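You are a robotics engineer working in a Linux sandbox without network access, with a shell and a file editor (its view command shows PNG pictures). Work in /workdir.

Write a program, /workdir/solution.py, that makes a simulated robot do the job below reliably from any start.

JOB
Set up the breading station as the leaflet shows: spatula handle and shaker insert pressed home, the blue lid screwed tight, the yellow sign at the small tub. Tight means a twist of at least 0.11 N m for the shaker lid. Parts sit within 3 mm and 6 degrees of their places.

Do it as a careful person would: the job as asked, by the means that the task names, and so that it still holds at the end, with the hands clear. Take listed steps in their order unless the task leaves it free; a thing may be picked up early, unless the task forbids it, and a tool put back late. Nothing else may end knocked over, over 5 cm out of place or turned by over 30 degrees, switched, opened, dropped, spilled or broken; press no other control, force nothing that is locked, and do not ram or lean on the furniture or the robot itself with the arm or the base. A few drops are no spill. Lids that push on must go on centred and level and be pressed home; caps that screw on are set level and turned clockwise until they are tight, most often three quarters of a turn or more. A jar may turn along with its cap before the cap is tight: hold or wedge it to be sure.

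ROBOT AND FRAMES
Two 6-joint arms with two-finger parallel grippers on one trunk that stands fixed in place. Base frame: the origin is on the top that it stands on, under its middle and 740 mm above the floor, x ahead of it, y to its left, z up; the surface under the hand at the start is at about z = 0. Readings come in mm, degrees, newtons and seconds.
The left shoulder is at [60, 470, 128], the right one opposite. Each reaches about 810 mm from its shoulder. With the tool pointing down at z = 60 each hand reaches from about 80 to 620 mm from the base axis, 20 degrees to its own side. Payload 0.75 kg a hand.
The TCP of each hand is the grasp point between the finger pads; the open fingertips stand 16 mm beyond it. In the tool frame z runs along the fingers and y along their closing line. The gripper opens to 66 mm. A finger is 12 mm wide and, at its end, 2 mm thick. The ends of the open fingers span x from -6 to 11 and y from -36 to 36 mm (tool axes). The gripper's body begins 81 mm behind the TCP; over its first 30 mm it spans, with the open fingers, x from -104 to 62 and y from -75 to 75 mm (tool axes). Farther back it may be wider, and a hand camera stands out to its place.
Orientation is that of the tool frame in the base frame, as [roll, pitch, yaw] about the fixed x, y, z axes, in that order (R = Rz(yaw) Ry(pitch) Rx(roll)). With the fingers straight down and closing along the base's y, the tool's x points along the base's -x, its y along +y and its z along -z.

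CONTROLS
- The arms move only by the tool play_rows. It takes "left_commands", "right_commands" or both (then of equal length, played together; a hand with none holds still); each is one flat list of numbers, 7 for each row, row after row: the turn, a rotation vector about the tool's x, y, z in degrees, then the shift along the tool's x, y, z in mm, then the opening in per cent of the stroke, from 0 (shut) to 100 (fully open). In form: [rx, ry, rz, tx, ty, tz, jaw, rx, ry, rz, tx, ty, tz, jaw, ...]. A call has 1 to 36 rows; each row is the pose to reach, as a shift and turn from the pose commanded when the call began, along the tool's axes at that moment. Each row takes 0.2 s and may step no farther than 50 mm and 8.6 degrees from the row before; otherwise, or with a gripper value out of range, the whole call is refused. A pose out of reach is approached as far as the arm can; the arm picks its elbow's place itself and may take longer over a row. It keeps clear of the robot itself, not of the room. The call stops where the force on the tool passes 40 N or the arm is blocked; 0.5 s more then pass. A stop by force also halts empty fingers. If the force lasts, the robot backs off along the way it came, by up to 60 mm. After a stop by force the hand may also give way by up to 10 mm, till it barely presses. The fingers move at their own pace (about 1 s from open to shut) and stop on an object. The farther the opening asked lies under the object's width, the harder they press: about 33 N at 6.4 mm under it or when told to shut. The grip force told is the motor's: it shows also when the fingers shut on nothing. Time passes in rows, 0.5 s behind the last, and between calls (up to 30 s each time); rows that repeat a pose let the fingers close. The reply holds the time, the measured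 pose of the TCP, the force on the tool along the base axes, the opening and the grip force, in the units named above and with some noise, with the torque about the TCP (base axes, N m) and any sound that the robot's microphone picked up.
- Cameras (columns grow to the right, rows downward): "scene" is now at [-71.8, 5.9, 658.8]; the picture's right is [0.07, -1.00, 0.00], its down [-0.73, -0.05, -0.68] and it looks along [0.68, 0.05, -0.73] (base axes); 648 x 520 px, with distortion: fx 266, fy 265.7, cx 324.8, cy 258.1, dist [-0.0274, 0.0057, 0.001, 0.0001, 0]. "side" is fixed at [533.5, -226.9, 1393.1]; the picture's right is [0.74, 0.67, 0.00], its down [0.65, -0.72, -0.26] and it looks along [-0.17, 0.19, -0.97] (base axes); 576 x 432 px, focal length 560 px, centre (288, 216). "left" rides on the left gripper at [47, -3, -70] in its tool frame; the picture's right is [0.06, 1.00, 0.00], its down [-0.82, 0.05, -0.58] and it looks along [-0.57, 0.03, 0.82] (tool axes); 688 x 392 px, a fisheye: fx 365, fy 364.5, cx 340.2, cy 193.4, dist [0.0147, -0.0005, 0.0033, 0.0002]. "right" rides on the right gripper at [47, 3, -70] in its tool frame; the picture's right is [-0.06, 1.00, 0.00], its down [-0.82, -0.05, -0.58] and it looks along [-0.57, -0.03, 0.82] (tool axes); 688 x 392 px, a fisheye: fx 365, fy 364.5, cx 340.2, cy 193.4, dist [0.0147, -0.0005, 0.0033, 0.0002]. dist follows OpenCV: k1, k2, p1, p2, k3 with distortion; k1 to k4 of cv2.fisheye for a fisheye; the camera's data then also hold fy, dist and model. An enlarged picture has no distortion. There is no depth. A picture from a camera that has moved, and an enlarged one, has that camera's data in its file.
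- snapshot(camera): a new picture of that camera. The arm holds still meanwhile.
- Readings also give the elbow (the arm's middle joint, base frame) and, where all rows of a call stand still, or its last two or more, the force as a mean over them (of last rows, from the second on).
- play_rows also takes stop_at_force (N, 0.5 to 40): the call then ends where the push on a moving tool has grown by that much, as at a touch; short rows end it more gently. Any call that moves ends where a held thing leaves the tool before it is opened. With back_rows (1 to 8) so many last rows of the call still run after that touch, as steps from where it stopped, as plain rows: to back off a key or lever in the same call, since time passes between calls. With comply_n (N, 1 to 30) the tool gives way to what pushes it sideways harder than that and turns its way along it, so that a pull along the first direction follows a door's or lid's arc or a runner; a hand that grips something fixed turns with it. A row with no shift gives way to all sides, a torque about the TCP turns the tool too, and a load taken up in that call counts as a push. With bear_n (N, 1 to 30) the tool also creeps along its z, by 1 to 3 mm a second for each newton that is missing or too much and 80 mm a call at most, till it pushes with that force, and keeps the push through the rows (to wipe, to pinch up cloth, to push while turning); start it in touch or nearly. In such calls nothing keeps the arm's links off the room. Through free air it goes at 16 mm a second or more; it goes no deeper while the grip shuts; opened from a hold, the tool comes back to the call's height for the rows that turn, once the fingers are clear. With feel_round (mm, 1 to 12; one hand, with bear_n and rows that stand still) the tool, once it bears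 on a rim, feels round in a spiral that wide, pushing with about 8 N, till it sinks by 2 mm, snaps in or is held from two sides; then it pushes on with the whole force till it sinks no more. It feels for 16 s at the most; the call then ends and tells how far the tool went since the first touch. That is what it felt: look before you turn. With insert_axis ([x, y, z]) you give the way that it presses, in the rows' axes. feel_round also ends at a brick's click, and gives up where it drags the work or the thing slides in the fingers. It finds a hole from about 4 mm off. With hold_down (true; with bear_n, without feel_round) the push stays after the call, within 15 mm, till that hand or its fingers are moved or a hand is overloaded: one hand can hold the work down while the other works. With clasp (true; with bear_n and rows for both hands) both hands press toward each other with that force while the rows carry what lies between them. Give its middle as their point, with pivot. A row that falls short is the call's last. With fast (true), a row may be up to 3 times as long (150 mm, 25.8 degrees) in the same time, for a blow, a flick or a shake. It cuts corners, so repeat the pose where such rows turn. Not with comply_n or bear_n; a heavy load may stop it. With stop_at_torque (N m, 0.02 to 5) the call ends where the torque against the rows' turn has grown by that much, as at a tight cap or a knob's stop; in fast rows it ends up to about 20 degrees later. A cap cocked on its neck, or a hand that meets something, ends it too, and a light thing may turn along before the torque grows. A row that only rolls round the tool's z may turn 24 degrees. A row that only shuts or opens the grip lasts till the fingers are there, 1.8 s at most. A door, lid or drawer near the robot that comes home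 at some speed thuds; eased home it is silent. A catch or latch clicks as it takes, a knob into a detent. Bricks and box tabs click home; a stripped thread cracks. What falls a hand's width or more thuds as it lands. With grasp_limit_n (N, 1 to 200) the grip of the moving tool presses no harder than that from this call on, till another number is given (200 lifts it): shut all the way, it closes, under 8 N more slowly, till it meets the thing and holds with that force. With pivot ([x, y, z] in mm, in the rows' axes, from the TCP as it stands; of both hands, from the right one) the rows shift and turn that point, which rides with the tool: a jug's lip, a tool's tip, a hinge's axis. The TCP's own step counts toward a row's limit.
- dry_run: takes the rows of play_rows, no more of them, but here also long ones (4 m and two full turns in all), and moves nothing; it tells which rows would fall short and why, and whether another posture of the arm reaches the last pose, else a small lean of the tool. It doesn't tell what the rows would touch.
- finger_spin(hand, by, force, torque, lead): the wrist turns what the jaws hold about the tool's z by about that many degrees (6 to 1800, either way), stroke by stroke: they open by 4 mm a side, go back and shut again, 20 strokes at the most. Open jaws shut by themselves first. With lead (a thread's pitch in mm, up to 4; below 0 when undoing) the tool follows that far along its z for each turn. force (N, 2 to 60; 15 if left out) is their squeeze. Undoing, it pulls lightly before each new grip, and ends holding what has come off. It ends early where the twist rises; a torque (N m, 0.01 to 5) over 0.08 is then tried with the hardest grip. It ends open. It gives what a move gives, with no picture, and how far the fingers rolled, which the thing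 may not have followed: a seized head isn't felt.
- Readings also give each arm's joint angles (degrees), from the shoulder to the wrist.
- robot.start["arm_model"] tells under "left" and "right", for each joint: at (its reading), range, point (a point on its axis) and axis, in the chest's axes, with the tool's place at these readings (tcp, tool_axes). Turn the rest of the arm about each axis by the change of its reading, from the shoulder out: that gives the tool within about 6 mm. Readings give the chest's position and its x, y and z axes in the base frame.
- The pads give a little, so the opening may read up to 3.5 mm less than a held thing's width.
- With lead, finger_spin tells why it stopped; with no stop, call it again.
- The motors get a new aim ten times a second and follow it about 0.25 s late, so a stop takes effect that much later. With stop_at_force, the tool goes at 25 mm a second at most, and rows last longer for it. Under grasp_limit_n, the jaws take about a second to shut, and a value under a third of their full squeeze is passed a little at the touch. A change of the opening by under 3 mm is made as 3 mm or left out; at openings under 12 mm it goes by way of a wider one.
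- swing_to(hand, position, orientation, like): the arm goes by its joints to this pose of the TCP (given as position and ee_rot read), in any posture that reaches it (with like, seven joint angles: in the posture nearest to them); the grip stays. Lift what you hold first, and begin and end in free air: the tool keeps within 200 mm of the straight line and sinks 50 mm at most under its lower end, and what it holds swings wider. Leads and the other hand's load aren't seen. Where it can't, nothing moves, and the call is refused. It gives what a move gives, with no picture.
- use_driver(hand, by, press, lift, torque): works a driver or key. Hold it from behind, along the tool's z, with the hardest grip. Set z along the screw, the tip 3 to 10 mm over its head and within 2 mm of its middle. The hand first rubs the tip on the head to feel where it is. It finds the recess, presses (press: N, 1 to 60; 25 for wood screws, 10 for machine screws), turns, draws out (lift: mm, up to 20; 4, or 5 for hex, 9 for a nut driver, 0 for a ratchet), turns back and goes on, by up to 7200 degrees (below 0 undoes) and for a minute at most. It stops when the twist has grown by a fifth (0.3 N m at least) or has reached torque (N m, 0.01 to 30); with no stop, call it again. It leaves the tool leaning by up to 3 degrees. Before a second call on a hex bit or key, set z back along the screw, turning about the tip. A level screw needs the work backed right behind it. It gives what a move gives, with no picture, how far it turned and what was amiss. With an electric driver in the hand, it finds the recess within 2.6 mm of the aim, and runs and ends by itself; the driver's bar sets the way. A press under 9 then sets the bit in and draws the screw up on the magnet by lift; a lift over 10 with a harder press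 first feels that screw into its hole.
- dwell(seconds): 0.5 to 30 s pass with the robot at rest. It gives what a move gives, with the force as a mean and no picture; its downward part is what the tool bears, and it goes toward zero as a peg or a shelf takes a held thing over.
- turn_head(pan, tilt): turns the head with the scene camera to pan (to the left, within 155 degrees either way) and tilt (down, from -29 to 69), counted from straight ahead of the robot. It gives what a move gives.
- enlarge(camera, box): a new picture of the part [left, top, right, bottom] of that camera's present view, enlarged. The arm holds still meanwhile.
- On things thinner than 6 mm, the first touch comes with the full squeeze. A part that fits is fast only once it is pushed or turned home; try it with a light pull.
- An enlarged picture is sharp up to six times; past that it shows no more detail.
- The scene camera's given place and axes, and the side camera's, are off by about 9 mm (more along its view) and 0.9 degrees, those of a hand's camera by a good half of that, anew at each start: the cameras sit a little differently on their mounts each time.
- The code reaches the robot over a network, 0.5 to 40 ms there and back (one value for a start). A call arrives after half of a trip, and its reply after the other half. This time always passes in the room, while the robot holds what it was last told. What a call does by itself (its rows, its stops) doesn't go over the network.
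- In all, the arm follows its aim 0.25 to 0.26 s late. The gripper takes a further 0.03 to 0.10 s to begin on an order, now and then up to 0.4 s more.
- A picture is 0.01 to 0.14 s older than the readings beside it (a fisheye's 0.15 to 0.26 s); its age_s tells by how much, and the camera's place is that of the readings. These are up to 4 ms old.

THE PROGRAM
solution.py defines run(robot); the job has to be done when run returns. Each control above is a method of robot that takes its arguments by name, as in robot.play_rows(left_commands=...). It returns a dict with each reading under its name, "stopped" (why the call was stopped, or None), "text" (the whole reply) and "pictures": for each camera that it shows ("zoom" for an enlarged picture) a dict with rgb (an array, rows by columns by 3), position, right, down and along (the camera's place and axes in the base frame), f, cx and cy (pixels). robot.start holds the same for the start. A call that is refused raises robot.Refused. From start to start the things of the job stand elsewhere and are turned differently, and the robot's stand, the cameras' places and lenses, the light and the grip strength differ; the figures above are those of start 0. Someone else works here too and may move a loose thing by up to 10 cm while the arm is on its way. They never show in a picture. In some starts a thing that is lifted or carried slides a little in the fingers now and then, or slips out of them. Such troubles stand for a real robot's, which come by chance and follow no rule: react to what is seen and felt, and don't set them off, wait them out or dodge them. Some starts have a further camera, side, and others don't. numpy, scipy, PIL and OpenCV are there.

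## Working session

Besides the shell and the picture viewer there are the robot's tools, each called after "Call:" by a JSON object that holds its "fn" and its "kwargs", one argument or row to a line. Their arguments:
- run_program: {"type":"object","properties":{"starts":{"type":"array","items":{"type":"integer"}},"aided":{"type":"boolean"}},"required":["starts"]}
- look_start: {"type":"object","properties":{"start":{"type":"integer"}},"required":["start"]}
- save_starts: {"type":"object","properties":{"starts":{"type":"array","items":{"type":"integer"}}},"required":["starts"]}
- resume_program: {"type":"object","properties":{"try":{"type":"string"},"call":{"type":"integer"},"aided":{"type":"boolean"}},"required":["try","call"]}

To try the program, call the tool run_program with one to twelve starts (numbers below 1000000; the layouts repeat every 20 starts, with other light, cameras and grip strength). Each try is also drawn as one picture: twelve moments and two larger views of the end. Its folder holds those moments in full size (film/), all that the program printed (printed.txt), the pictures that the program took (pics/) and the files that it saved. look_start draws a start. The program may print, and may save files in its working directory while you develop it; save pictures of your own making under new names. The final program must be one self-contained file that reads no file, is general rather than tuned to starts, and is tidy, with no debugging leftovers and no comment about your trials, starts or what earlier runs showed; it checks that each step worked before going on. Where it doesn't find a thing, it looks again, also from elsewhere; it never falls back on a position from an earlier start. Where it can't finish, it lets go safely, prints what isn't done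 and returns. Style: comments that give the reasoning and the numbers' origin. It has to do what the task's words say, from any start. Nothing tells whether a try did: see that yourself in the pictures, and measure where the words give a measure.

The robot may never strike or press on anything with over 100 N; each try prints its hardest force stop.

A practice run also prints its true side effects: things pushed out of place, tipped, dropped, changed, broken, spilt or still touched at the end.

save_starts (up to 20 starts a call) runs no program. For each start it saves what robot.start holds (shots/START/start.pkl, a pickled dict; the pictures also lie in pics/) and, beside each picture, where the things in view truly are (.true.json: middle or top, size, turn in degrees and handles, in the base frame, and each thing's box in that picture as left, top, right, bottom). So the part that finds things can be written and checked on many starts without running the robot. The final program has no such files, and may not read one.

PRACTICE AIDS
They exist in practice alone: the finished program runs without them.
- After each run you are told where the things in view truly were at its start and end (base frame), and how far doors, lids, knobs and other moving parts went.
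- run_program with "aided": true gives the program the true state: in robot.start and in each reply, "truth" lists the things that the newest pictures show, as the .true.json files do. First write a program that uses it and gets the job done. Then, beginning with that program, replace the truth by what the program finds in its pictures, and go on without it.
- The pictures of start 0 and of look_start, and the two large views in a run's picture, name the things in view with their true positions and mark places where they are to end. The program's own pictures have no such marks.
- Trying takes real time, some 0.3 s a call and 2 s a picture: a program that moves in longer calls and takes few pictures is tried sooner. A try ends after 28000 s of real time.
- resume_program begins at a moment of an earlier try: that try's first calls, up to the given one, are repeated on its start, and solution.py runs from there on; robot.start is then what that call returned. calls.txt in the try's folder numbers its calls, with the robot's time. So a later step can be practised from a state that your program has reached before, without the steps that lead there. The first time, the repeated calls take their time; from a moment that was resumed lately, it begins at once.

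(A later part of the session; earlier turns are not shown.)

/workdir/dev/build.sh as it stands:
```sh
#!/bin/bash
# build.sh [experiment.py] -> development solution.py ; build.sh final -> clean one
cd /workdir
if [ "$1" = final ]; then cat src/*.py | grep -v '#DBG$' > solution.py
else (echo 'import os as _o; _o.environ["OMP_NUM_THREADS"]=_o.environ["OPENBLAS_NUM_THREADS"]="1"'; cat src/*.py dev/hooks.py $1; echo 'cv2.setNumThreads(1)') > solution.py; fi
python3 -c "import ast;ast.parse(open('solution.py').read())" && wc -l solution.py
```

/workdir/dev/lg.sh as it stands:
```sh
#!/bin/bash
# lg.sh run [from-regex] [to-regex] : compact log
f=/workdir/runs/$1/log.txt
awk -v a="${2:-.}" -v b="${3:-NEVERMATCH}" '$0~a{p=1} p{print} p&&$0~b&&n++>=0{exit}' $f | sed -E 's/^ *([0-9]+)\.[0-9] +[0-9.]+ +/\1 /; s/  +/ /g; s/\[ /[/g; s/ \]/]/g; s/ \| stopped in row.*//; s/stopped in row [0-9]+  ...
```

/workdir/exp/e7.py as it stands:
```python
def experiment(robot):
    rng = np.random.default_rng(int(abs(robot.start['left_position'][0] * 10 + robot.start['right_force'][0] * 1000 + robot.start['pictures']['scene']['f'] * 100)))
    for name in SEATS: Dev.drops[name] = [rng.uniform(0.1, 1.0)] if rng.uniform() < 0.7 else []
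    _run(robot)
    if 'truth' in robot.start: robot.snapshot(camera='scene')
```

Call:
{"fn": "run_program", "kwargs": {
  "starts": [4011,4013,4018,4000],
  "aided": true
}}

```text
start 4011: the program ran to its end; ended at 825 s after 645 calls; force stops 0; side effects: none; picture: runs/026_start4011/film.png
truly, at the start (base frame, mm): breading board middle [373.0, -33.0, 27.0], turned -90.0 degrees; small breading tub middle [244.0, 320.0, 26.0], turned -77.0 degrees; mayo sign middle [262.0, 201.0, 25.0], turned -77.0 degrees; large breading tub middle [407.0, 348.0, 29.0], turned -77.0 degrees; crumbs sign middle [340.0, 220.0, 25.0], turned -77.0 degrees; crumb sifter middle [423.0, -297.0, 33.0], turned -79.0 degrees; spatula head middle [339.0, -422.0, 42.0], turned -79.0 degrees; herb shaker middle [301.0, -300.0, 50.0], turned -79.0 degrees; spatula handle middle [461.0, -407.0, 89.0], turned -79.0 degrees; shaker insert middle [220.0, -320.0, 10.0], turned -79.0 degrees; shaker lid middle [245.0, -417.0, 17.0], turned -79.0 degrees; utensil tray middle [348.0, -357.0, 22.0], turned -79.0 degrees; breading station leaflet middle [629.0, -28.0, 133.0], turned -91.0 degrees; tub tray middle [342.0, 297.0, 7.0], turned -77.0 degrees
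truly, at the end (base frame, mm): breading board middle [373.0, -33.0, 27.0], turned -90.0 degrees; small breading tub middle [354.0, 50.0, 34.0], turned -90.0 degrees; mayo sign middle [271.0, 49.0, 33.0], turned -90.0 degrees; large breading tub middle [354.0, -107.0, 37.0], turned -90.0 degrees; crumbs sign middle [270.0, -106.0, 33.0], turned -90.0 degrees; crumb sifter middle [354.0, -107.0, 45.0], turned -90.0 degrees; spatula head middle [456.0, 51.0, 50.0], turned -90.0 degrees; herb shaker middle [456.0, -107.0, 58.0], turned -89.0 degrees; spatula handle middle [456.0, 51.0, 152.0], turned -90.0 degrees; shaker insert middle [456.0, -107.0, 101.0], turned 61.0 degrees; shaker lid middle [456.0, -107.0, 97.0], turned -11.0 degrees; utensil tray middle [346.0, -357.0, 22.0], turned -79.0 degrees; tub tray middle [342.0, 297.0, 7.0], turned -77.0 degrees
The station is set up.
cpu 96 pictures 227

start 4013: the program ran to its end; ended at 733 s after 554 calls; force stops 0; side effects: none; picture: runs/026_start4013/film.png
truly, at the start (base frame, mm): breading board middle [373.0, 17.0, 27.0], turned -90.0 degrees; small breading tub middle [249.0, 368.0, 26.0], turned -77.0 degrees; mayo sign middle [265.0, 249.0, 25.0], turned -77.0 degrees; large breading tub middle [412.0, 394.0, 29.0], turned -77.0 degrees; crumbs sign middle [343.0, 266.0, 25.0], turned -77.0 degrees; crumb sifter middle [446.0, -232.0, 33.0], turned -78.0 degrees; spatula head middle [365.0, -358.0, 42.0], turned -78.0 degrees; herb shaker middle [324.0, -237.0, 50.0], turned -78.0 degrees; spatula handle middle [487.0, -341.0, 89.0], turned -78.0 degrees; shaker insert middle [244.0, -259.0, 10.0], turned -78.0 degrees; shaker lid middle [271.0, -356.0, 17.0], turned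 -78.0 degrees; utensil tray middle [372.0, -293.0, 22.0], turned -78.0 degrees; breading station leaflet middle [623.0, 17.0, 133.0], turned -90.0 degrees; tub tray middle [347.0, 344.0, 7.0], turned -77.0 degrees
truly, at the end (base frame, mm): breading board middle [376.0, 21.0, 27.0], turned -90.0 degrees; small breading tub middle [357.0, 102.0, 34.0], turned -90.0 degrees; mayo sign middle [273.0, 103.0, 33.0], turned -90.0 degrees; large breading tub middle [357.0, -53.0, 37.0], turned -90.0 degrees; crumbs sign middle [273.0, -53.0, 33.0], turned -90.0 degrees; crumb sifter middle [357.0, -52.0, 45.0], turned -90.0 degrees; spatula head middle [458.0, 106.0, 50.0], turned -90.0 degrees; herb shaker middle [459.0, -54.0, 58.0], turned -90.0 degrees; spatula handle middle [458.0, 106.0, 152.0], turned -90.0 degrees; shaker insert middle [459.0, -54.0, 101.0], turned -149.0 degrees; shaker lid middle [459.0, -54.0, 97.0], turned -29.0 degrees; tub tray middle [347.0, 344.0, 7.0], turned -77.0 degrees
The station is set up.
cpu 91 pictures 207

start 4018: the program ran to its end; ended at 848 s after 644 calls; force stops 0; side effects: none; picture: runs/026_start4018/film.png
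truly, at the start (base frame, mm): breading board middle [373.0, 117.0, 27.0], turned -90.0 degrees; small breading tub middle [247.0, 488.0, 26.0], turned -78.0 degrees; mayo sign middle [262.0, 368.0, 25.0], turned -78.0 degrees; large breading tub middle [411.0, 512.0, 29.0], turned -78.0 degrees; crumbs sign middle [340.0, 385.0, 25.0], turned -78.0 degrees; crumb sifter middle [439.0, -139.0, 33.0], turned -79.0 degrees; spatula head middle [357.0, -264.0, 42.0], turned -79.0 degrees; herb shaker middle [318.0, -142.0, 50.0], turned -79.0 degrees; spatula handle middle [478.0, -248.0, 89.0], turned -79.0 degrees; shaker insert middle [237.0, -163.0, 10.0], turned -79.0 degrees; shaker lid middle [262.0, -260.0, 17.0], turned -79.0 degrees; utensil tray middle [364.0, -199.0, 22.0], turned -79.0 degrees; breading station leaflet middle [624.0, 105.0, 133.0], turned -90.0 degrees; tub tray middle [345.0, 462.0, 7.0], turned -78.0 degrees
truly, at the end (base frame, mm): breading board middle [373.0, 117.0, 27.0], turned -90.0 degrees; small breading tub middle [354.0, 199.0, 34.0], turned -90.0 degrees; mayo sign middle [271.0, 199.0, 33.0], turned -90.0 degrees; large breading tub middle [354.0, 43.0, 37.0], turned -90.0 degrees; crumbs sign middle [271.0, 43.0, 33.0], turned -90.0 degrees; crumb sifter middle [353.0, 42.0, 45.0], turned -90.0 degrees; spatula head middle [456.0, 201.0, 50.0], turned -90.0 degrees; herb shaker middle [456.0, 43.0, 58.0], turned -91.0 degrees; spatula handle middle [456.0, 201.0, 152.0], turned -89.0 degrees; shaker insert middle [456.0, 43.0, 101.0], turned 11.0 degrees; shaker lid middle [456.0, 43.0, 97.0], turned -62.0 degrees; tub tray middle [345.0, 462.0, 7.0], turned -78.0 degrees
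The station is set up.
cpu 111 pictures 224

start 4000: the program ran to its end; ended at 795 s after 605 calls; force stops 0; side effects: none; picture: runs/026_start4000/film.png
truly, at the start (base frame, mm): breading board middle [373.0, 67.0, 27.0], turned -90.0 degrees; small breading tub middle [269.0, 415.0, 26.0], turned -77.0 degrees; mayo sign middle [287.0, 296.0, 25.0], turned -77.0 degrees; large breading tub middle [432.0, 443.0, 29.0], turned -77.0 degrees; crumbs sign middle [365.0, 314.0, 25.0], turned -77.0 degrees; crumb sifter middle [439.0, -214.0, 33.0], turned -75.0 degrees; spatula head middle [364.0, -344.0, 42.0], turned -75.0 degrees; herb shaker middle [317.0, -225.0, 50.0], turned -75.0 degrees; spatula handle middle [484.0, -321.0, 89.0], turned -75.0 degrees; shaker insert middle [238.0, -251.0, 10.0], turned -75.0 degrees; shaker lid middle [269.0, -346.0, 17.0], turned -75.0 degrees; utensil tray middle [368.0, -279.0, 22.0], turned -75.0 degrees; breading station leaflet middle [623.0, 67.0, 133.0], turned -90.0 degrees; tub tray middle [367.0, 392.0, 7.0], turned -77.0 degrees
truly, at the end (base frame, mm): breading board middle [372.0, 68.0, 27.0], turned -91.0 degrees; small breading tub middle [355.0, 149.0, 34.0], turned -91.0 degrees; mayo sign middle [272.0, 151.0, 33.0], turned -91.0 degrees; large breading tub middle [353.0, -6.0, 37.0], turned -91.0 degrees; crumbs sign middle [269.0, -4.0, 33.0], turned -91.0 degrees; crumb sifter middle [351.0, -7.0, 45.0], turned -91.0 degrees; spatula head middle [456.0, 152.0, 50.0], turned -91.0 degrees; herb shaker middle [454.0, -8.0, 58.0], turned -91.0 degrees; spatula handle middle [456.0, 152.0, 152.0], turned -89.0 degrees; shaker insert middle [454.0, -8.0, 101.0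], turned 120.0 degrees; shaker lid middle [454.0, -8.0, 97.0], turned -164.0 degrees; tub tray middle [366.0, 393.0, 7.0], turned -77.0 degrees
The station is set up.
cpu 100 pictures 221
```

```bash
cd /workdir; python3 dev/sum.py 026 | cut -c1-300; for r in runs/026_start*; do echo == $r; for p in "small tub" "large tub" "sifter"; do W=150 dev/lg.sh $(basename $r) "lined up $p" "SEATED $p" | grep "off $p\|STATE\|TROUBLE\|feel\|settle" | cut -c1-130 | awk '{ if ($2=="off") { sub(/.*\[/,""); printf "%s %s %s | ", $1,$2,$3 } else if ($2=="settle") printf "s%s %s %s; ", $4,$5,$6; else {sub(/.*truth-est/,"T-E"); printf " %s ", $0} }'; echo; done; done
```

```text
== 026_start4000  794.3  99.6  seated 10 board 1mm 
   524 screw 63/0.3; 536 screw 2/0.2; 716 feel w sign
== 026_start4011  823.7  95.6  seated 10 board 0mm 
   168 feel handle; 230 NOTE straightened [ 0.1 -0.2  0.4 -0.1 -0.2  0.5] still False; 536 screw 64/-0.2; 553 screw 3/-0.2; 735 feel w sign
== 026_start4013  731.4  91.4  seated 10 board 5mm 
   98 feel a head; 454 screw 63/0.4; 465 screw 2/0.3
== 026_start4018  847.2 111.4  seated 10 board 0mm 
   244 NOTE straightened [ 0.7 -0.3  0.6  0.4  0.1  0.2] still False; 556 screw 50/0.6; 572 screw 13/0.0
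== runs/026_start4000
-2.4 -1.9 5.7 | s[2.4 1.9 -4.7]; s[1.6 1.5 -1.2]; s[1.4 1.6 -1.2]; s[1.2 1.6 -0.8]; s[1. 1.6 -0.8]; s[0.5 1.7 -0.4]; -0.4 -1.4 1.4 |  T-E [0.1 0.3 0.4] yaw -0 tilt 0/0 age 0 -0.2 -0.7 -0.4 | 
-1.9 -1.4 4.1 | s[1.9 1.4 -3.1]; s[2. -0.2 0.1]; s[0.6 0.5 -0.1]; s[0.5 0.5 -0.1]; s[0.4 0.5 -0.]; -0.2 -0.5 1. |  T-E [1.3 0.3 -0.8] yaw -0 tilt 0/0 age 0 -0.5 -0.3 0.8 | 
-0.3 0.1 43.3 | -0.7 -0.2 37.1 | 0.3 -0.4 32.9 | 0.2 -0.7 24.7 | 0.3 -0.6 17.1 | 0.6 -0.8 9.3 | -0.3 0.1 1.3 | s[0.3 -0.1 -0.3]; -0.1 -0.4 1. |  T-E [-0.8 0. -1.5] yaw -0 tilt 0/0 age 0 -0.5 -1. 0.3 | 
== runs/026_start4011
0.4 0.1 5.1 | s[-0.4 -0.1 -4.1]; s[-0.1 -1.1 -0.2]; s[-0.1 -0.6 0.2]; -0.4 0.6 0.1 |  T-E [-0.7 0.7 -0.1] yaw -0 tilt 0/1 age 0 -0.1 -0. 0.1 | 
1.6 0.7 5.8 | s[-1.6 -0.7 -4.8]; s[-0.6 -0.1 -2.5]; s[-0.2 0.6 1.3]; s[0.3 -0.8 0.8]; s[0.9 -0.7 -0.6]; s[-1.1 -0.4 -1.2]; 0.5 -0.5 1.9 |  T-E [-0.9 0.5 0.3] yaw -0 tilt 0/0 age 0 0.3 -0.2 -0.3 | 
0.4 0.2 44.6 | -0.6 -0.2 39.5 | -0.6 -0.7 34.7 | -0. -0. 26.3 | -0.4 -0.5 17.7 | -0.8 -1. 9.4 | -1. -1.5 2.9 | s[1. 1.5 -1.9]; s[1.5 2.1 0.7]; s[1. 1.1 0.5]; s[-0.9 -0.9 0.8]; s[-0.2 -0.1 0.9]; 0.3 0.4 -0. |  T-E [-0.9 -0.1 -1.1] yaw 0 tilt 0/0 age 0 0.3 0.4 -0.1 | 
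== runs/026_start4013
-0.8 0.1 4.7 | s[0.8 -0.1 -3.7]; s[-0.3 0.4 -0.1]; 0.6 -0.9 1. |  T-E [-0.9 -0.4 0.5] yaw -0 tilt 0/0 age 0 0.3 -0.7 -0.5 | 
-0.4 -0.9 5.5 | s[0.4 0.9 -4.5]; s[-0.5 1.4 -1.8]; s[-0.7 0.3 0.2]; s[0.1 -0.8 1.6]; s[0.1 0.9 -0.2]; s[0.4 -0.2 1.5]; 0.3 -0. -0.6 |  T-E [-1.2 0.9 1.] yaw -0 tilt 0/0 age 0 0.7 -0.6 -1. | 
0.4 0.4 45.7 | 0.5 -0. 40.2 | -0.1 0.4 35.7 | -0.9 0.7 27. | -0.3 1. 20.4 | -0.3 0.6 12.6 | 0.7 0.8 4.8 | s[-0.7 -0.8 -3.8]; s[0.1 1. -1.1]; s[-1.9 -1. -1.5]; s[0.1 1.3 0.7]; s[0.2 0.6 0.4]; s[-0.5 -0.2 0.3]; 0.8 0.7 0.7 |  T-E [-0.9 0.4 -1.] yaw -0 tilt 0/0 age 0 0.3 1. -0.2 | 
== runs/026_start4018
-0.9 1.1 5.8 | s[0.9 -1.1 -4.8]; s[-0.3 1.1 0.5]; s[0.6 0.3 0.3]; s[0.6 0.3 0.3]; s[0.6 0.2 0.2]; s[0.6 0.2 0.3]; -0.6 0.1 0.6 |  T-E [-0.1 -0.1 0.1] yaw -0 tilt 0/0 age 0 -0.5 -0. -0.1 | 
0.2 0.3 4.2 | s[-0.2 -0.3 -3.2]; s[-0.7 -1. -2.3]; s[-0.5 -0.5 -2.]; s[-0.2 -0.4 -1.6]; s[-0.1 -0.2 -1.5]; s[-0. -0.1 -1.4]; 0.2 -0.4 2.2 |  T-E [0.3 -0.3 -0.2] yaw 0 tilt 0/0 age 0 0.2 -0.3 0.2 | 
-0.8 0.1 42.8 | -0.9 -0.1 41.4 | -1.4 -0.5 37.2 | -1.3 -0. 28.8 | -0.9 0.3 20.1 | -0.8 -0.1 12.6 | -0.1 0.4 3.7 | s[0.1 -0.4 -2.7]; s[0.2 -0.3 -2.3]; s[0.5 -0.9 -2.5]; s[0.4 -1. -2.6]; s[1.1 -0.6 -0.8]; s[1.1 -0.5 -0.5]; -1.4 -0.6 0.7 |  T-E [0.1 -0. -1.4] yaw -0 tilt 0/0 age 0 -1.7 -0.7 0.2 | 
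```

```bash
cd /workdir; tail -125 runs/025_start4011/calls.txt | awk '{printf "%s:%s%s ", $1, substr($4,1,4), ($4=="play_rows"?"":"@"int($2))}' ; echo; ls runs/025_start4011/pics/*.png | tail -52 | xargs -n1 basename | tr '\n' ' '; cat dev/mos.py
```

```text
539:dwel@675 540:enla@675 541:enla@675 542:enla@676 543:snap@676 544:play 545:dwel@683 546:enla@683 547:snap@683 548:play 549:play 550:play 551:play 552:dwel@690 553:enla@690 554:play 555:play 556:play 557:dwel@702 558:snap@702 559:enla@702 560:snap@703 561:enla@703 562:play 563:play 564:play 565:play 566:play 567:play 568:play 569:dwel@711 570:enla@711 571:snap@712 572:enla@712 573:play 574:play 575:play 576:play 577:play 578:play 579:play 580:play 581:play 582:dwel@751 583:enla@751 584:play 585:dwel@758 586:enla@758 587:play 588:play 589:play 590:play 591:play 592:play 593:play 594:play 595:play 596:play 597:dwel@785 598:enla@785 599:enla@785 600:enla@785 601:snap@786 602:enla@786 603:play 604:play 605:dwel@794 606:snap@794 607:play 608:play 609:play 610:play 611:dwel@809 612:snap@809 613:play 614:play 615:play 616:play 617:dwel@830 618:enla@830 619:snap@830 620:play 621:play 622:play 623:play 624:play 625:play 626:play 627:play 628:play 629:dwel@846 630:snap@846 631:enla@846 632:snap@847 633:enla@847 634:play 635:play 636:play 637:play 638:play 639:play 640:dwel@854 641:enla@854 642:snap@854 643:enla@854 644:play 645:play 646:play 647:play 648:play 649:play 650:dwel@862 651:enla@862 652:enla@862 653:snap@862 654:enla@863 655:play 656:play 657:play 658:play 659:dwel@879 660:enla@879 661:enla@879 662:enla@879 663:snap@880 
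545_left.png 546_zoom.png 554_zoom.png 555_left.png 556_zoom.png 564_zoom.png 565_left.png 566_zoom.png 575_zoom.png 576_zoom.png 577_left.png 578_zoom.png 584_zoom.png 585_zoom.png 586_zoom.png 587_scene.png 590_zoom.png 591_left.png 597_zoom.png 602_right.png 603_zoom.png 604_left.png 605_zoom.png 614_zoom.png 615_left.png 616_zoom.png 629_zoom.png 632_zoom.png 644_zoom.png 645_zoom.png 646_zoom.png 647_scene.png 648_zoom.png 652_right.png 658_left.png 665_zoom.png 666_right.png 677_left.png 678_zoom.png 679_right.png 680_zoom.png 688_zoom.png 689_right.png 690_zoom.png 698_zoom.png 699_zoom.png 700_right.png 701_zoom.png 708_zoom.png 709_zoom.png 710_zoom.png 711_scene.png import sys
from PIL import Image, ImageDraw
def mosaic(fs,cols=3,out='/workdir/m0.png',scale=1.0,labels=None):
    ims=[Image.open(f).convert('RGB') if isinstance(f,str) else Image.fromarray(f) for f in fs]
    W=int(max(i.width for i in ims)*scale);H=int(max(i.height for i in ims)*scale)
    im=Image.new('RGB',(W*cols,H*((len(ims)+cols-1)//cols)))
    for k,i in enumerate(ims):
        i=i.resize((int(i.width*scale),int(i.height*scale)),Image.LANCZOS)
        ImageDraw.Draw(i).text((3,3),labels[k] if labels else (fs[k].split('/')[-1] if isinstance(fs[k],str) else str(k)),fill=(255,255,0))
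        im.paste(i,(W*(k%cols),H*(k//cols)))
    im.save(out)
if __name__=='__main__': mosaic(sys.argv[3:],int(sys.argv[1]),scale=float(sys.argv[2]))
```

```bash
cd /workdir/runs/025_start4011/pics; python3 /workdir/dev/mos.py 4 0.5 590_zoom.png 591_left.png 603_zoom.png 604_left.png 605_zoom.png 614_zoom.png 615_left.png 616_zoom.png 629_zoom.png 632_zoom.png 644_zoom.png 648_zoom.png; cd /workdir; W=150 dev/lg.sh 026_start4011 "before orange sign" "SEATED orange" | grep "plan\|off orange\|STATE\|TROUBLE\|feel\|gripped" | cut -c1-170
```

```text
755 plan orange sign: odd False 124 picks 160 places, direct 5.7
755 plan orange sign: handover inf after 0
763 STATE orange sign vs left sd [0.4 0.39 0.48 0.24 0.29 0.27]; truth-est [0.5 -0.1 0.2] yaw -0 tilt 0/0 age 0
769 gripped orange sign: 3.9
784 STATE orange sign vs board sd [0.33 0.18 0.27 0.2 0.25 0.2]; slid [-0.7 0.2 -1.3 -0.2 -0.2 -0.2]; truth-est [-0.8 0.4 0.1] yaw 0 tilt 0/0 age 0
796 STATE orange sign vs board sd [0.35 0.16 0.27 0.19 0.26 0.17]; slid [-0.7 0.1 -1.2 0. -0.1 -0.3]; truth-est [-0.2 0.4 0.1] yaw -0 tilt 2/1 age 0
796 off orange sign: [-1.3 2.1 9.9 0.8 0.8 0.1]
796 off orange sign: [-1.3 2.1 9.9 0.8 0.8 0.1]
799 STATE orange sign vs board sd [0.29 0.14 0.24 0.17 0.22 0.15]; slid [-0.7 -0. -1.7 0.1 0.1 -0.3]; truth-est [-0.8 -0.2 0.2] yaw -0 tilt 1/1 age 0
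799 off orange sign: [0.3 -0.4 17.8 0.4 0.5 0.2]
801 off orange sign: [0.1 2.3 12.1 0.2 -0.2 0.2]
801 off orange sign: [-0.2 -0.6 11.6 -0.4 -0.4 0.1]
802 off orange sign: [-0.5 1.1 6.6 -0.1 -0.2 0.2]
803 off orange sign: [-0.6 1. 0.4 -0.1 -0.1 0.2]
804 off orange sign: [-0.6 1. 0.5 -0.1 -0.1 0.2]
807 STATE orange sign vs board sd [0.28 0.21 0.29 0.23 0.23 0.18]; truth-est [-0.8 0.6 0.7] yaw -0 tilt 0/0 age 0
807 off orange sign: [-0.6 0.6 -0.7 -0. 0.2 0.2]
```

View /workdir/m0.png

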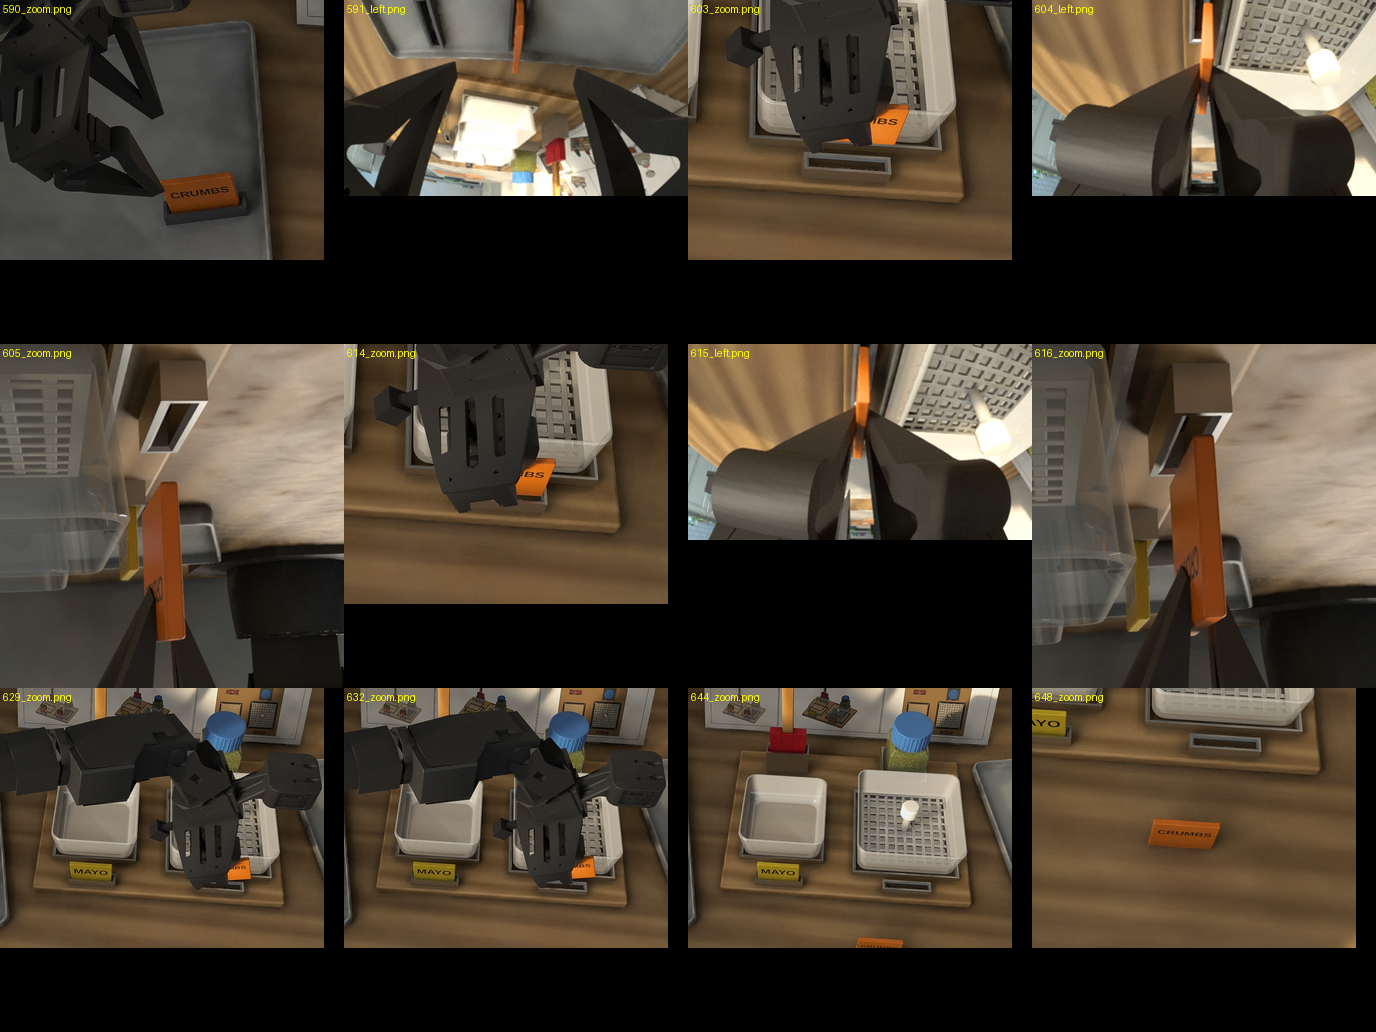

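```bash
cd /workdir; for f in runs/0[12]*/log.txt; do if grep -q "slipped out\|has slid" $f && ! grep -q "NOTE drop" $f; then echo == $f; grep -h "slipped out\|has slid\|NOTE found\|no hand\|Not done" $f | cut -c1-150 | head -14; fi; done; echo; grep -L "NOTE drop" runs/01[3-9]*/log.txt runs/02*/log.txt | wc -l; for f in $(grep -L "NOTE drop" runs/01[3-9]*/log.txt runs/02*/log.txt); do grep -o "slid \[[^]]*\]" $f | tr -d '[]' | awk -v f=$f '{m=sqrt($2*$2+$3*$3+$4*$4); r=sqrt($5*$5+$6*$6+$7*$7); if (m>M) M=m; if (r>R) R=r} END {if (M>5||R>3.5) printf "%s %.1f %.1f\n", f, M, R}'; done
```

```text
== runs/019_start209/log.txt
 260.1  53.1 TROUBLE the shaker slipped out of the fingers
 294.2  74.0 TROUBLE no hand can bring the shaker to its place
 318.4  83.3 TROUBLE no hand can bring the shaker to its place
 446.3 110.5 TROUBLE the large tub slipped out of the fingers
 497.2 127.6 TROUBLE the large tub slipped out of the fingers
 572.9 147.1 TROUBLE the large tub has slid too far in the fingers
== runs/023_start2019/log.txt
 404.0  82.0 NOTE found shaker q 0.92 at [186 -53  25] tilt 90 truth-est [-2.   1.4  0.4] tilt 90
 751.1 119.9 NOTE found small tub q 1.06 at [302 486  29] tilt 0 truth-est [ 5.1  2.6 -2.8] tilt 0
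 823.1 132.4 TROUBLE the large tub slipped out of the fingers
 853.9 141.3 NOTE found large tub q 0.90 at [344  45  36] tilt 0 truth-est [-0.2  0.5  0.4] tilt 0

40
runs/013_start9/log.txt 7.3 4.7
runs/014_start9/log.txt 2.4 3.6
runs/015_start20/log.txt 5.7 4.0
runs/015_start23/log.txt 6.0 2.9
runs/015_start29/log.txt 6.1 1.2
runs/015_start32/log.txt 5.7 3.9
runs/015_start33/log.txt 6.1 1.0
runs/015_start37/log.txt 19.4 7.7
runs/015_start39/log.txt 10.8 6.8
runs/019_start209/log.txt 9.6 9.6
runs/019_start517/log.txt 7.3 3.5
runs/019_start53/log.txt 4.1 4.9
runs/022_start0/log.txt 5.6 2.6
runs/023_start2004/log.txt 5.2 0.9
runs/023_start2006/log.txt 5.3 3.3
runs/023_start2017/log.txt 5.4 2.4
runs/023_start2019/log.txt 41.6 40.8
runs/024_start2010/log.txt 5.7 2.1
runs/024_start209/log.txt 7.5 4.2
runs/026_start4011/log.txt 6.2 2.2
runs/026_start4018/log.txt 6.0 4.8
```

```bash
cd /workdir; dev/build.sh exp/e7.py
```

```text
2792 solution.py
```

Call:
{"fn": "run_program", "kwargs": {
  "starts": [5001,5003,5009,5012,5015,5017],
  "aided": true
}}

```text
start 5001: the program ran to its end; ended at 1853 s after 1204 calls; force stops 0; side effects: none; picture: runs/027_start5001/film.png
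truly, at the start (base frame, mm): breading board middle [373.0, 67.0, 27.0], turned -90.0 degrees; small breading tub middle [271.0, 406.0, 26.0], turned -76.0 degrees; mayo sign middle [290.0, 287.0, 25.0], turned -76.0 degrees; large breading tub middle [434.0, 436.0, 29.0], turned -76.0 degrees; crumbs sign middle [368.0, 307.0, 25.0], turned -76.0 degrees; crumb sifter middle [411.0, -215.0, 33.0], turned -73.0 degrees; spatula head middle [343.0, -348.0, 42.0], turned -73.0 degrees; herb shaker middle [291.0, -231.0, 50.0], turned -73.0 degrees; spatula handle middle [462.0, -319.0, 89.0], turned -73.0 degrees; shaker insert middle [213.0, -260.0, 10.0], turned -73.0 degrees; shaker lid middle [248.0, -354.0, 17.0], turned -73.0 degrees; utensil tray middle [343.0, -283.0, 22.0], turned -73.0 degrees; breading station leaflet middle [623.0, 67.0, 133.0], turned -90.0 degrees; tub tray middle [369.0, 384.0, 7.0], turned -76.0 degrees
truly, at the end (base frame, mm): breading board middle [373.0, 68.0, 27.0], turned -90.0 degrees; small breading tub middle [354.0, 149.0, 34.0], turned -90.0 degrees; mayo sign middle [271.0, 151.0, 33.0], turned -90.0 degrees; large breading tub middle [354.0, -7.0, 37.0], turned -90.0 degrees; crumbs sign middle [367.0, 307.0, 25.0], turned -76.0 degrees; crumb sifter middle [304.0, -7.0, 91.0], turned -56.0 degrees; spatula head middle [457.0, 152.0, 50.0], turned 90.0 degrees; herb shaker middle [454.0, -7.0, 58.0], turned 0.0 degrees; spatula handle middle [457.0, 152.0, 152.0], turned -90.0 degrees; shaker insert middle [454.0, -7.0, 101.0], turned 41.0 degrees; shaker lid middle [454.0, -7.0, 97.0], turned -141.0 degrees; tub tray middle [369.0, 384.0, 7.0], turned -76.0 degrees; utensil tray middle [342.0, -284.0, 22.0],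 turned -73.0 degrees
the spatula head slipped out of the fingers
the shaker slipped out of the fingers
the spatula head has slid in the fingers
the spatula handle slipped out of the fingers
the insert slipped out of the fingers
the lid slipped out of the fingers
the small tub slipped out of the fingers
the large tub slipped out of the fingers
the sifter slipped out of the fingers
no hand can bring the sifter to its place
no hand can bring the sifter to its place
no hand can bring the sifter to its place
no hand can bring the sifter to its place
no hand can bring the sifter to its place
no hand can bring the sifter to its place
no hand can bring the sifter to its place
no hand can bring the sifter to its place
no hand can bring the sifter to its place
no hand can bring the sifter to its place
no hand can bring the sifter to its place
no hand can bring the sifter to its place
no hand can bring the sifter to its place
no hand gets at the sifter
no hand gets at the sifter
no hand gets at the sifter
no hand gets at the sifter
no hand gets at the sifter
no hand gets at the sifter
no hand gets at the sifter
no hand gets at the sifter
no hand gets at the sifter
no hand gets at the sifter
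no hand gets at the sifter
no hand gets at the sifter
no hand gets at the sifter
no hand gets at the sifter
Not done: sifter, orange sign
cpu 446 pictures 490

start 5003: the program ran to its end; ended at 6468 s after 2704 calls; force stops 0; side effects: none; picture: runs/027_start5003/film.png
truly, at the start (base frame, mm): breading board middle [323.0, 117.0, 27.0], turned -90.0 degrees; small breading tub middle [250.0, 534.0, 26.0], turned -95.0 degrees; mayo sign middle [230.0, 415.0, 25.0], turned -95.0 degrees; large breading tub middle [414.0, 510.0, 29.0], turned -95.0 degrees; crumbs sign middle [310.0, 408.0, 25.0], turned -95.0 degrees; crumb sifter middle [392.0, -149.0, 33.0], turned -81.0 degrees; spatula head middle [305.0, -271.0, 42.0], turned -81.0 degrees; herb shaker middle [270.0, -148.0, 50.0], turned -81.0 degrees; spatula handle middle [427.0, -260.0, 89.0], turned -81.0 degrees; shaker insert middle [189.0, -166.0, 10.0], turned -81.0 degrees; shaker lid middle [211.0, -264.0, 17.0], turned -81.0 degrees; utensil tray middle [315.0, -207.0, 22.0], turned -81.0 degrees; breading station leaflet middle [573.0, 117.0, 133.0], turned -90.0 degrees; tub tray middle [336.0, 482.0, 7.0], turned -95.0 degrees
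truly, at the end (base frame, mm): breading board middle [286.0, 279.0, 27.0], turned -79.0 degrees; small breading tub middle [230.0, 607.0, 26.0], turned -86.0 degrees; mayo sign middle [234.0, 488.0, 25.0], turned -86.0 degrees; large breading tub middle [395.0, 609.0, 29.0], turned -86.0 degrees; crumbs sign middle [314.0, 493.0, 25.0], turned -86.0 degrees; crumb sifter middle [406.0, 79.0, 33.0], turned -80.0 degrees; spatula head middle [351.0, 378.0, 50.0], turned -79.0 degrees; herb shaker middle [269.0, 80.0, 50.0], turned -80.0 degrees; spatula handle middle [437.0, -47.0, 89.0], turned -80.0 degrees; shaker insert middle [189.0, 61.0, 10.0], turned -81.0 degrees; shaker lid middle [212.0, -40.0, 17.0], turned -82.0 degrees; tub tray middle [323.0, 569.0, 7.0], turned -86.0 degrees
hed as far as the arm can
the left arm was stopped on its way: left hand out of reach, approached as far as the arm can
the left arm was stopped on its way: left hand out of reach, approached as far as the arm can
the left arm was stopped on its way: left hand out of reach, approached as far as the arm can
the left arm was stopped on its way: left hand out of reach, approached as far as the arm can
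the left arm was stopped on its way: left hand out of reach, approached as far as the arm can
the left arm was stopped on its way: left hand out of reach, approached as far as the arm can
the left arm was stopped on its way: left hand out of reach, approached as far as the arm can
the left arm was stopped on its way: left hand out of reach, approached as far as the arm can
the left arm was stopped on its way: left hand out of reach, approached as far as the arm can
the left arm was stopped on its way: left hand out of reach, approached as far as the arm can
the left arm was stopped on its way: left hand out of reach, approached as far as the arm can
the left arm was stopped on its way: left hand out of reach, approached as far as the arm can
the left arm was stopped on its way: left hand out of reach, approached as far as the arm can
the left arm was stopped on its way: left hand out of reach, approached as far as the arm can
the left arm was stopped on its way: left hand out of reach, approached as far as the arm can
the left arm was stopped on its way: left hand out of reach, approached as far as the arm can
the left arm was stopped on its way: left hand out of reach, approached as far as the arm can
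the left arm was stopped on its way: left hand out of reach, approached as far as the arm can
the left arm was stopped on its way: left hand out of reach, approached as far as the arm can
the left arm was stopped on its way: left hand out of reach, approached as far as the arm can
the left arm was stopped on its way: left hand out of reach, approached as far as the arm can
the left arm was stopped on its way: left hand out of reach, approached as far as the arm can
the left arm was stopped on its way: left hand out of reach, approached as far as the arm can
the left arm was stopped on its way: left hand out of reach, approached as far as the arm can
the left arm was stopped on its way: left hand out of reach, approached as far as the arm can
Not done: spatula handle, shaker, insert, lid, small tub, large tub, sifter, yellow sign, orange sign
cpu 2339 pictures 917

start 5009: the program ran to its end; ended at 2003 s after 1192 calls; force stops 0; side effects: breading sifter is still touched; picture: runs/027_start5009/film.png
truly, at the start (base frame, mm): breading board middle [373.0, -33.0, 27.0], turned -90.0 degrees; small breading tub middle [242.0, 335.0, 26.0], turned -74.0 degrees; mayo sign middle [264.0, 216.0, 25.0], turned -74.0 degrees; large breading tub middle [403.0, 369.0, 29.0], turned -74.0 degrees; crumbs sign middle [341.0, 238.0, 25.0], turned -74.0 degrees; crumb sifter middle [432.0, -290.0, 33.0], turned -83.0 degrees; spatula head middle [340.0, -409.0, 42.0], turned -83.0 degrees; herb shaker middle [310.0, -284.0, 50.0], turned -83.0 degrees; spatula handle middle [462.0, -402.0, 89.0], turned -83.0 degrees; shaker insert middle [228.0, -299.0, 10.0], turned -83.0 degrees; shaker lid middle [246.0, -398.0, 17.0], turned -83.0 degrees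; utensil tray middle [353.0, -345.0, 22.0], turned -83.0 degrees; breading station leaflet middle [634.0, -24.0, 133.0], turned -90.0 degrees; tub tray middle [340.0, 315.0, 7.0], turned -74.0 degrees
truly, at the end (base frame, mm): breading board middle [373.0, -35.0, 27.0], turned -90.0 degrees; small breading tub middle [354.0, 47.0, 34.0], turned -90.0 degrees; mayo sign middle [271.0, 47.0, 33.0], turned -90.0 degrees; large breading tub middle [233.0, -123.0, 43.0], turned -130.0 degrees; crumbs sign middle [173.0, -61.0, 3.0], turned -130.0 degrees; crumb sifter middle [169.0, -598.0, 251.0], turned -40.0 degrees; spatula head middle [455.0, 51.0, 50.0], turned -90.0 degrees; herb shaker middle [456.0, -108.0, 58.0], turned -91.0 degrees; spatula handle middle [455.0, 51.0, 152.0], turned -90.0 degrees; shaker insert middle [456.0, -108.0, 101.0], turned 172.0 degrees; shaker lid middle [456.0, -108.0, 97.0], turned 166.0 degrees; utensil tray middle [353.0, -345.0, 22.0], turned -83.0 degrees; tub tray middle [341.0, 315.0, 7.0], turned -74.0 degrees
andle slipped out of the fingers
the left arm was stopped on its way: left hand out of reach, approached as far as the arm can
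the left arm was stopped on its way: left hand out of reach, approached as far as the arm can
the right arm was stopped on its way: right hand out of reach, approached as far as the arm can
the left arm was stopped on its way: left hand out of reach, approached as far as the arm can
the shaker slipped out of the fingers
the insert slipped out of the fingers
the lid slipped out of the fingers
the small tub slipped out of the fingers
the orange sign slipped out of the fingers
the fingers did not get the orange sign
the fingers did not get the orange sign
the fingers did not get the orange sign
the fingers did not get the orange sign
the fingers did not get the orange sign
the fingers did not get the orange sign
the fingers did not get the orange sign
the fingers did not get the orange sign
the fingers did not get the orange sign
the fingers did not get the orange sign
the fingers did not get the orange sign
the orange sign did not go in
the orange sign did not go in
there is no free spot for the sifter
there is no free spot for the sifter
there is no free spot for the sifter
there is no free spot for the sifter
there is no free spot for the sifter
there is no free spot for the sifter
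there is no free spot for the sifter
there is no free spot for the sifter
there is no free spot for the sifter
there is no free spot for the sifter
there is no free spot for the sifter
there is no free spot for the sifter
there is no free spot for the sifter
there is no free spot for the sifter
there is no free spot for the sifter
there is no free spot for the sifter
there is no free spot for the sifter
there is no free spot for the sifter
there is no free spot for the sifter
there is no free spot for the sifter
there is no free spot for the sifter
there is no free spot for the sifter
there is no free spot for the sifter
there is no free spot for the sifter
there is no free spot for the sifter
there is no free spot for the sifter
there is no free spot for the sifter
there is no free spot for the sifter
there is no free spot for the sifter
there is no free spot for the sifter
there is no free spot for the sifter
there is no free spot for the sifter
there is no free spot for the sifter
there is no free spot for the sifter
there is no free spot for the sifter
there is no free spot for the sifter
Not done: large tub, sifter, orange sign
cpu 402 pictures 404

start 5012: the program ran to its end; ended at 1431 s after 923 calls; force stops 0; side effects: none; picture: runs/027_start5012/film.png
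truly, at the start (base frame, mm): breading board middle [373.0, 117.0, 27.0], turned -90.0 degrees; small breading tub middle [250.0, 494.0, 26.0], turned -78.0 degrees; mayo sign middle [265.0, 375.0, 25.0], turned -78.0 degrees; large breading tub middle [414.0, 518.0, 29.0], turned -78.0 degrees; crumbs sign middle [343.0, 391.0, 25.0], turned -78.0 degrees; crumb sifter middle [438.0, -160.0, 33.0], turned -71.0 degrees; spatula head middle [374.0, -296.0, 42.0], turned -71.0 degrees; herb shaker middle [318.0, -181.0, 50.0], turned -71.0 degrees; spatula handle middle [492.0, -263.0, 89.0], turned -71.0 degrees; shaker insert middle [241.0, -213.0, 10.0], turned -71.0 degrees; shaker lid middle [280.0, -305.0, 17.0], turned -71.0 degrees; utensil tray middle [373.0, -231.0, 22.0], turned -71.0 degrees; breading station leaflet middle [623.0, 117.0, 133.0], turned -90.0 degrees; tub tray middle [347.0, 468.0, 7.0], turned -78.0 degrees
truly, at the end (base frame, mm): breading board middle [374.0, 118.0, 27.0], turned -90.0 degrees; small breading tub middle [355.0, 199.0, 34.0], turned -90.0 degrees; mayo sign middle [271.0, 200.0, 33.0], turned -90.0 degrees; large breading tub middle [355.0, 45.0, 37.0], turned 90.0 degrees; crumbs sign middle [272.0, 43.0, 33.0], turned 90.0 degrees; crumb sifter middle [356.0, 44.0, 45.0], turned -90.0 degrees; spatula head middle [457.0, 203.0, 50.0], turned -90.0 degrees; herb shaker middle [457.0, 44.0, 58.0], turned -89.0 degrees; spatula handle middle [457.0, 203.0, 152.0], turned -90.0 degrees; shaker insert middle [457.0, 44.0, 101.0], turned 40.0 degrees; shaker lid middle [457.0, 44.0, 97.0], turned -58.0 degrees; tub tray middle [347.0, 468.0, 7.0], turned -78.0 degrees
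the spatula head slipped out of the fingers
the spatula handle slipped out of the fingers
the left arm was stopped on its way: it lags
the shaker slipped out of the fingers
the insert slipped out of the fingers
the small tub slipped out of the fingers
the large tub slipped out of the fingers
the yellow sign slipped out of the fingers
the orange sign slipped out of the fingers
The station is set up.
cpu 283 pictures 317

start 5015: the program ran to its end; ended at 1449 s after 970 calls; force stops 0; side effects: none; picture: runs/027_start5015/film.png
truly, at the start (base frame, mm): breading board middle [373.0, 17.0, 27.0], turned -90.0 degrees; small breading tub middle [266.0, 373.0, 26.0], turned -66.0 degrees; mayo sign middle [306.0, 259.0, 25.0], turned -66.0 degrees; large breading tub middle [421.0, 431.0, 29.0], turned -66.0 degrees; crumbs sign middle [379.0, 292.0, 25.0], turned -66.0 degrees; crumb sifter middle [433.0, -271.0, 33.0], turned -75.0 degrees; spatula head middle [360.0, -402.0, 42.0], turned -75.0 degrees; herb shaker middle [312.0, -283.0, 50.0], turned -75.0 degrees; spatula handle middle [480.0, -378.0, 89.0], turned -75.0 degrees; shaker insert middle [233.0, -310.0, 10.0], turned -75.0 degrees; shaker lid middle [265.0, -405.0, 17.0], turned -75.0 degrees; utensil tray middle [363.0, -337.0, 22.0], turned -75.0 degrees; breading station leaflet middle [619.0, 48.0, 133.0], turned -88.0 degrees; tub tray middle [367.0, 369.0, 7.0], turned -66.0 degrees
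truly, at the end (base frame, mm): breading board middle [373.0, 17.0, 27.0], turned -90.0 degrees; small breading tub middle [353.0, 99.0, 34.0], turned -90.0 degrees; mayo sign middle [271.0, 100.0, 33.0], turned -90.0 degrees; large breading tub middle [512.0, 112.0, 69.0], turned -88.0 degrees; crumbs sign middle [270.0, -57.0, 33.0], turned -90.0 degrees; crumb sifter middle [434.0, -272.0, 33.0], turned -75.0 degrees; spatula head middle [455.0, 102.0, 50.0], turned -90.0 degrees; herb shaker middle [456.0, -57.0, 58.0], turned -90.0 degrees; spatula handle middle [449.0, 102.0, 152.0], turned 89.0 degrees; shaker insert middle [456.0, -57.0, 101.0], turned -109.0 degrees; shaker lid middle [456.0, -57.0, 97.0], turned -18.0 degrees; tub tray middle [366.0, 369.0, 7.0], turned -66.0 degrees; utensil tray middle [364.0, -337.0, 22.0], turned -75.0 degrees
the spatula handle slipped out of the fingers
the shaker slipped out of the fingers
the insert slipped out of the fingers
the lid slipped out of the fingers
the small tub slipped out of the fingers
the large tub slipped out of the fingers
no hand can bring the large tub to its place
the left arm was stopped on its way: left hand out of reach, approached as far as the arm can
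the left arm was stopped on its way: left hand out of reach, approached as far as the arm can
the left arm was stopped on its way: left hand out of reach, approached as far as the arm can
the left arm was stopped on its way: left hand out of reach, approached as far as the arm can
no hand can bring the large tub to its place
no hand can bring the large tub to its place
no hand can bring the large tub to its place
no hand can bring the large tub to its place
no hand can bring the large tub to its place
no hand can bring the large tub to its place
no hand can bring the large tub to its place
no hand can bring the large tub to its place
no hand can bring the large tub to its place
no hand can bring the large tub to its place
no hand can bring the large tub to its place
no hand can bring the large tub to its place
the yellow sign slipped out of the fingers
the orange sign slipped out of the fingers
Not done: large tub, sifter
cpu 280 pictures 368

start 5017: the program ran to its end; ended at 1327 s after 851 calls; force stops 0; side effects: none; picture: runs/027_start5017/film.png
truly, at the start (base frame, mm): breading board middle [336.0, 67.0, 27.0], turned -179.0 degrees; small breading tub middle [286.0, 468.0, 26.0], turned -87.0 degrees; mayo sign middle [283.0, 347.0, 25.0], turned -87.0 degrees; large breading tub middle [451.0, 467.0, 29.0], turned -87.0 degrees; crumbs sign middle [363.0, 352.0, 25.0], turned -87.0 degrees; crumb sifter middle [434.0, -173.0, 33.0], turned -76.0 degrees; spatula head middle [357.0, -302.0, 42.0], turned -76.0 degrees; herb shaker middle [312.0, -182.0, 50.0], turned -76.0 degrees; spatula handle middle [477.0, -281.0, 89.0], turned -76.0 degrees; shaker insert middle [233.0, -206.0, 10.0], turned -76.0 degrees; shaker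 lid middle [262.0, -302.0, 17.0], turned -76.0 degrees; utensil tray middle [362.0, -237.0, 22.0], turned -76.0 degrees; breading station leaflet middle [623.0, 67.0, 133.0], turned -90.0 degrees; tub tray middle [378.0, 428.0, 7.0], turned -87.0 degrees
truly, at the end (base frame, mm): breading board middle [336.0, 67.0, 27.0], turned -179.0 degrees; small breading tub middle [419.0, 87.0, 34.0], turned -179.0 degrees; mayo sign middle [417.0, 170.0, 33.0], turned -179.0 degrees; large breading tub middle [262.0, 84.0, 37.0], turned 1.0 degrees; crumbs sign middle [260.0, 168.0, 33.0], turned -179.0 degrees; crumb sifter middle [261.0, 82.0, 45.0], turned -179.0 degrees; spatula head middle [423.0, -14.0, 50.0], turned -179.0 degrees; herb shaker middle [264.0, -17.0, 58.0], turned 91.0 degrees; spatula handle middle [423.0, -14.0, 152.0], turned -176.0 degrees; shaker insert middle [264.0, -17.0, 101.0], turned 121.0 degrees; shaker lid middle [264.0, -17.0, 97.0], turned -75.0 degrees; tub tray middle [378.0, 428.0, 7.0], turned -87.0 degrees
the spatula head slipped out of the fingers
the spatula handle and its place are not both to be seen
the shaker slipped out of the fingers
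no hand can bring the shaker to its place
no free way for the right hand
no free way for the right hand
no free way for the right hand
the insert slipped out of the fingers
the small tub slipped out of the fingers
the large tub slipped out of the fingers
the yellow sign slipped out of the fingers
The station is set up.
cpu 281 pictures 308
```

```bash
cd /workdir; grep -n "TROUBLE\|NOTE\|SEATED\|FIND" runs/027_start5003/log.txt | cut -c1-170 | head -30; grep -h "tracked" runs/027_start5003/log.txt | tr -d '[]' | awk '{x=$(NF-2);y=$(NF-1); if (x*x+y*y>100) print}' | head -30
```

```text
177:  62.1  14.8    FIND shaker
281: 154.6  55.6    FIND lid
311: 184.8  65.2 NOTE found lid q 1.07 at [ 219 -265   17] tilt 1 truth-est [-2.8  0.7  0.1] tilt 0
312: 184.8  65.2    FIND insert
423: 293.0  99.7    FIND spatula head
531: 396.0 128.4    FIND spatula handle
586: 439.9 141.2 NOTE found spatula handle q 0.90 at [310 261  16] tilt 90 truth-est [ 120.9 -522.7   73.2] tilt 2
587: 439.9 141.2    FIND yellow sign
712: 566.8 181.1    FIND large tub
840: 699.1 217.5    FIND small tub
958: 822.3 253.6    FIND orange sign
1092: 942.4 301.8    FIND shaker
1292:1119.9 366.7    FIND insert
1527:1328.3 429.7    FIND spatula head
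1769:1547.7 488.6    FIND yellow sign
2058:1846.6 573.6 NOTE found yellow sign q 0.80 at [238 482  23] tilt 15 truth-est [ 17.8 -70.9   1.3] tilt 17
2059:1846.6 573.6    FIND large tub
2387:2218.2 671.0    FIND small tub
2686:2544.9 758.5    FIND orange sign
2928:2780.4 847.6    FIND sifter
2998:2853.4 875.6 NOTE found sifter q 0.85 at [192 460  55] tilt 173 truth-est [ 187.9 -470.5  -22.3] tilt 0
3031:2862.6 879.8    FIND shaker
3405:3293.0 1131.4    FIND insert
3724:3671.8 1320.6 NOTE found insert q 0.95 at [166 443  65] tilt 58 truth-est [ -16.4 -392.5  -54.9] tilt 0
3725:3671.8 1320.6    FIND spatula head
4108:4079.3 1517.2 NOTE found spatula head q 0.68 at [282 -70  43] tilt 11 truth-est [-5.8  2.3 -0.5] tilt 0
4109:4079.3 1517.2    FIND large tub
4668:4800.1 1816.6    FIND small tub
5213:5397.6 1973.1    FIND orange sign
5624:5788.9 2109.5    FIND lid
  62.1  14.0    tracked tub tray -117.2  -18.6    0. 
 942.4 298.2    tracked board -24.3  84.3   8.2
 942.4 301.7    tracked tub tray -31.5 129.6  -1. 
2862.6 876.4    tracked board -13.9  77.3   2.4
2862.6 879.4    tracked tub tray -24.9  73.1   2.5
5876.0 2126.2    tracked tub tray 43.7  8.9  0.2
```

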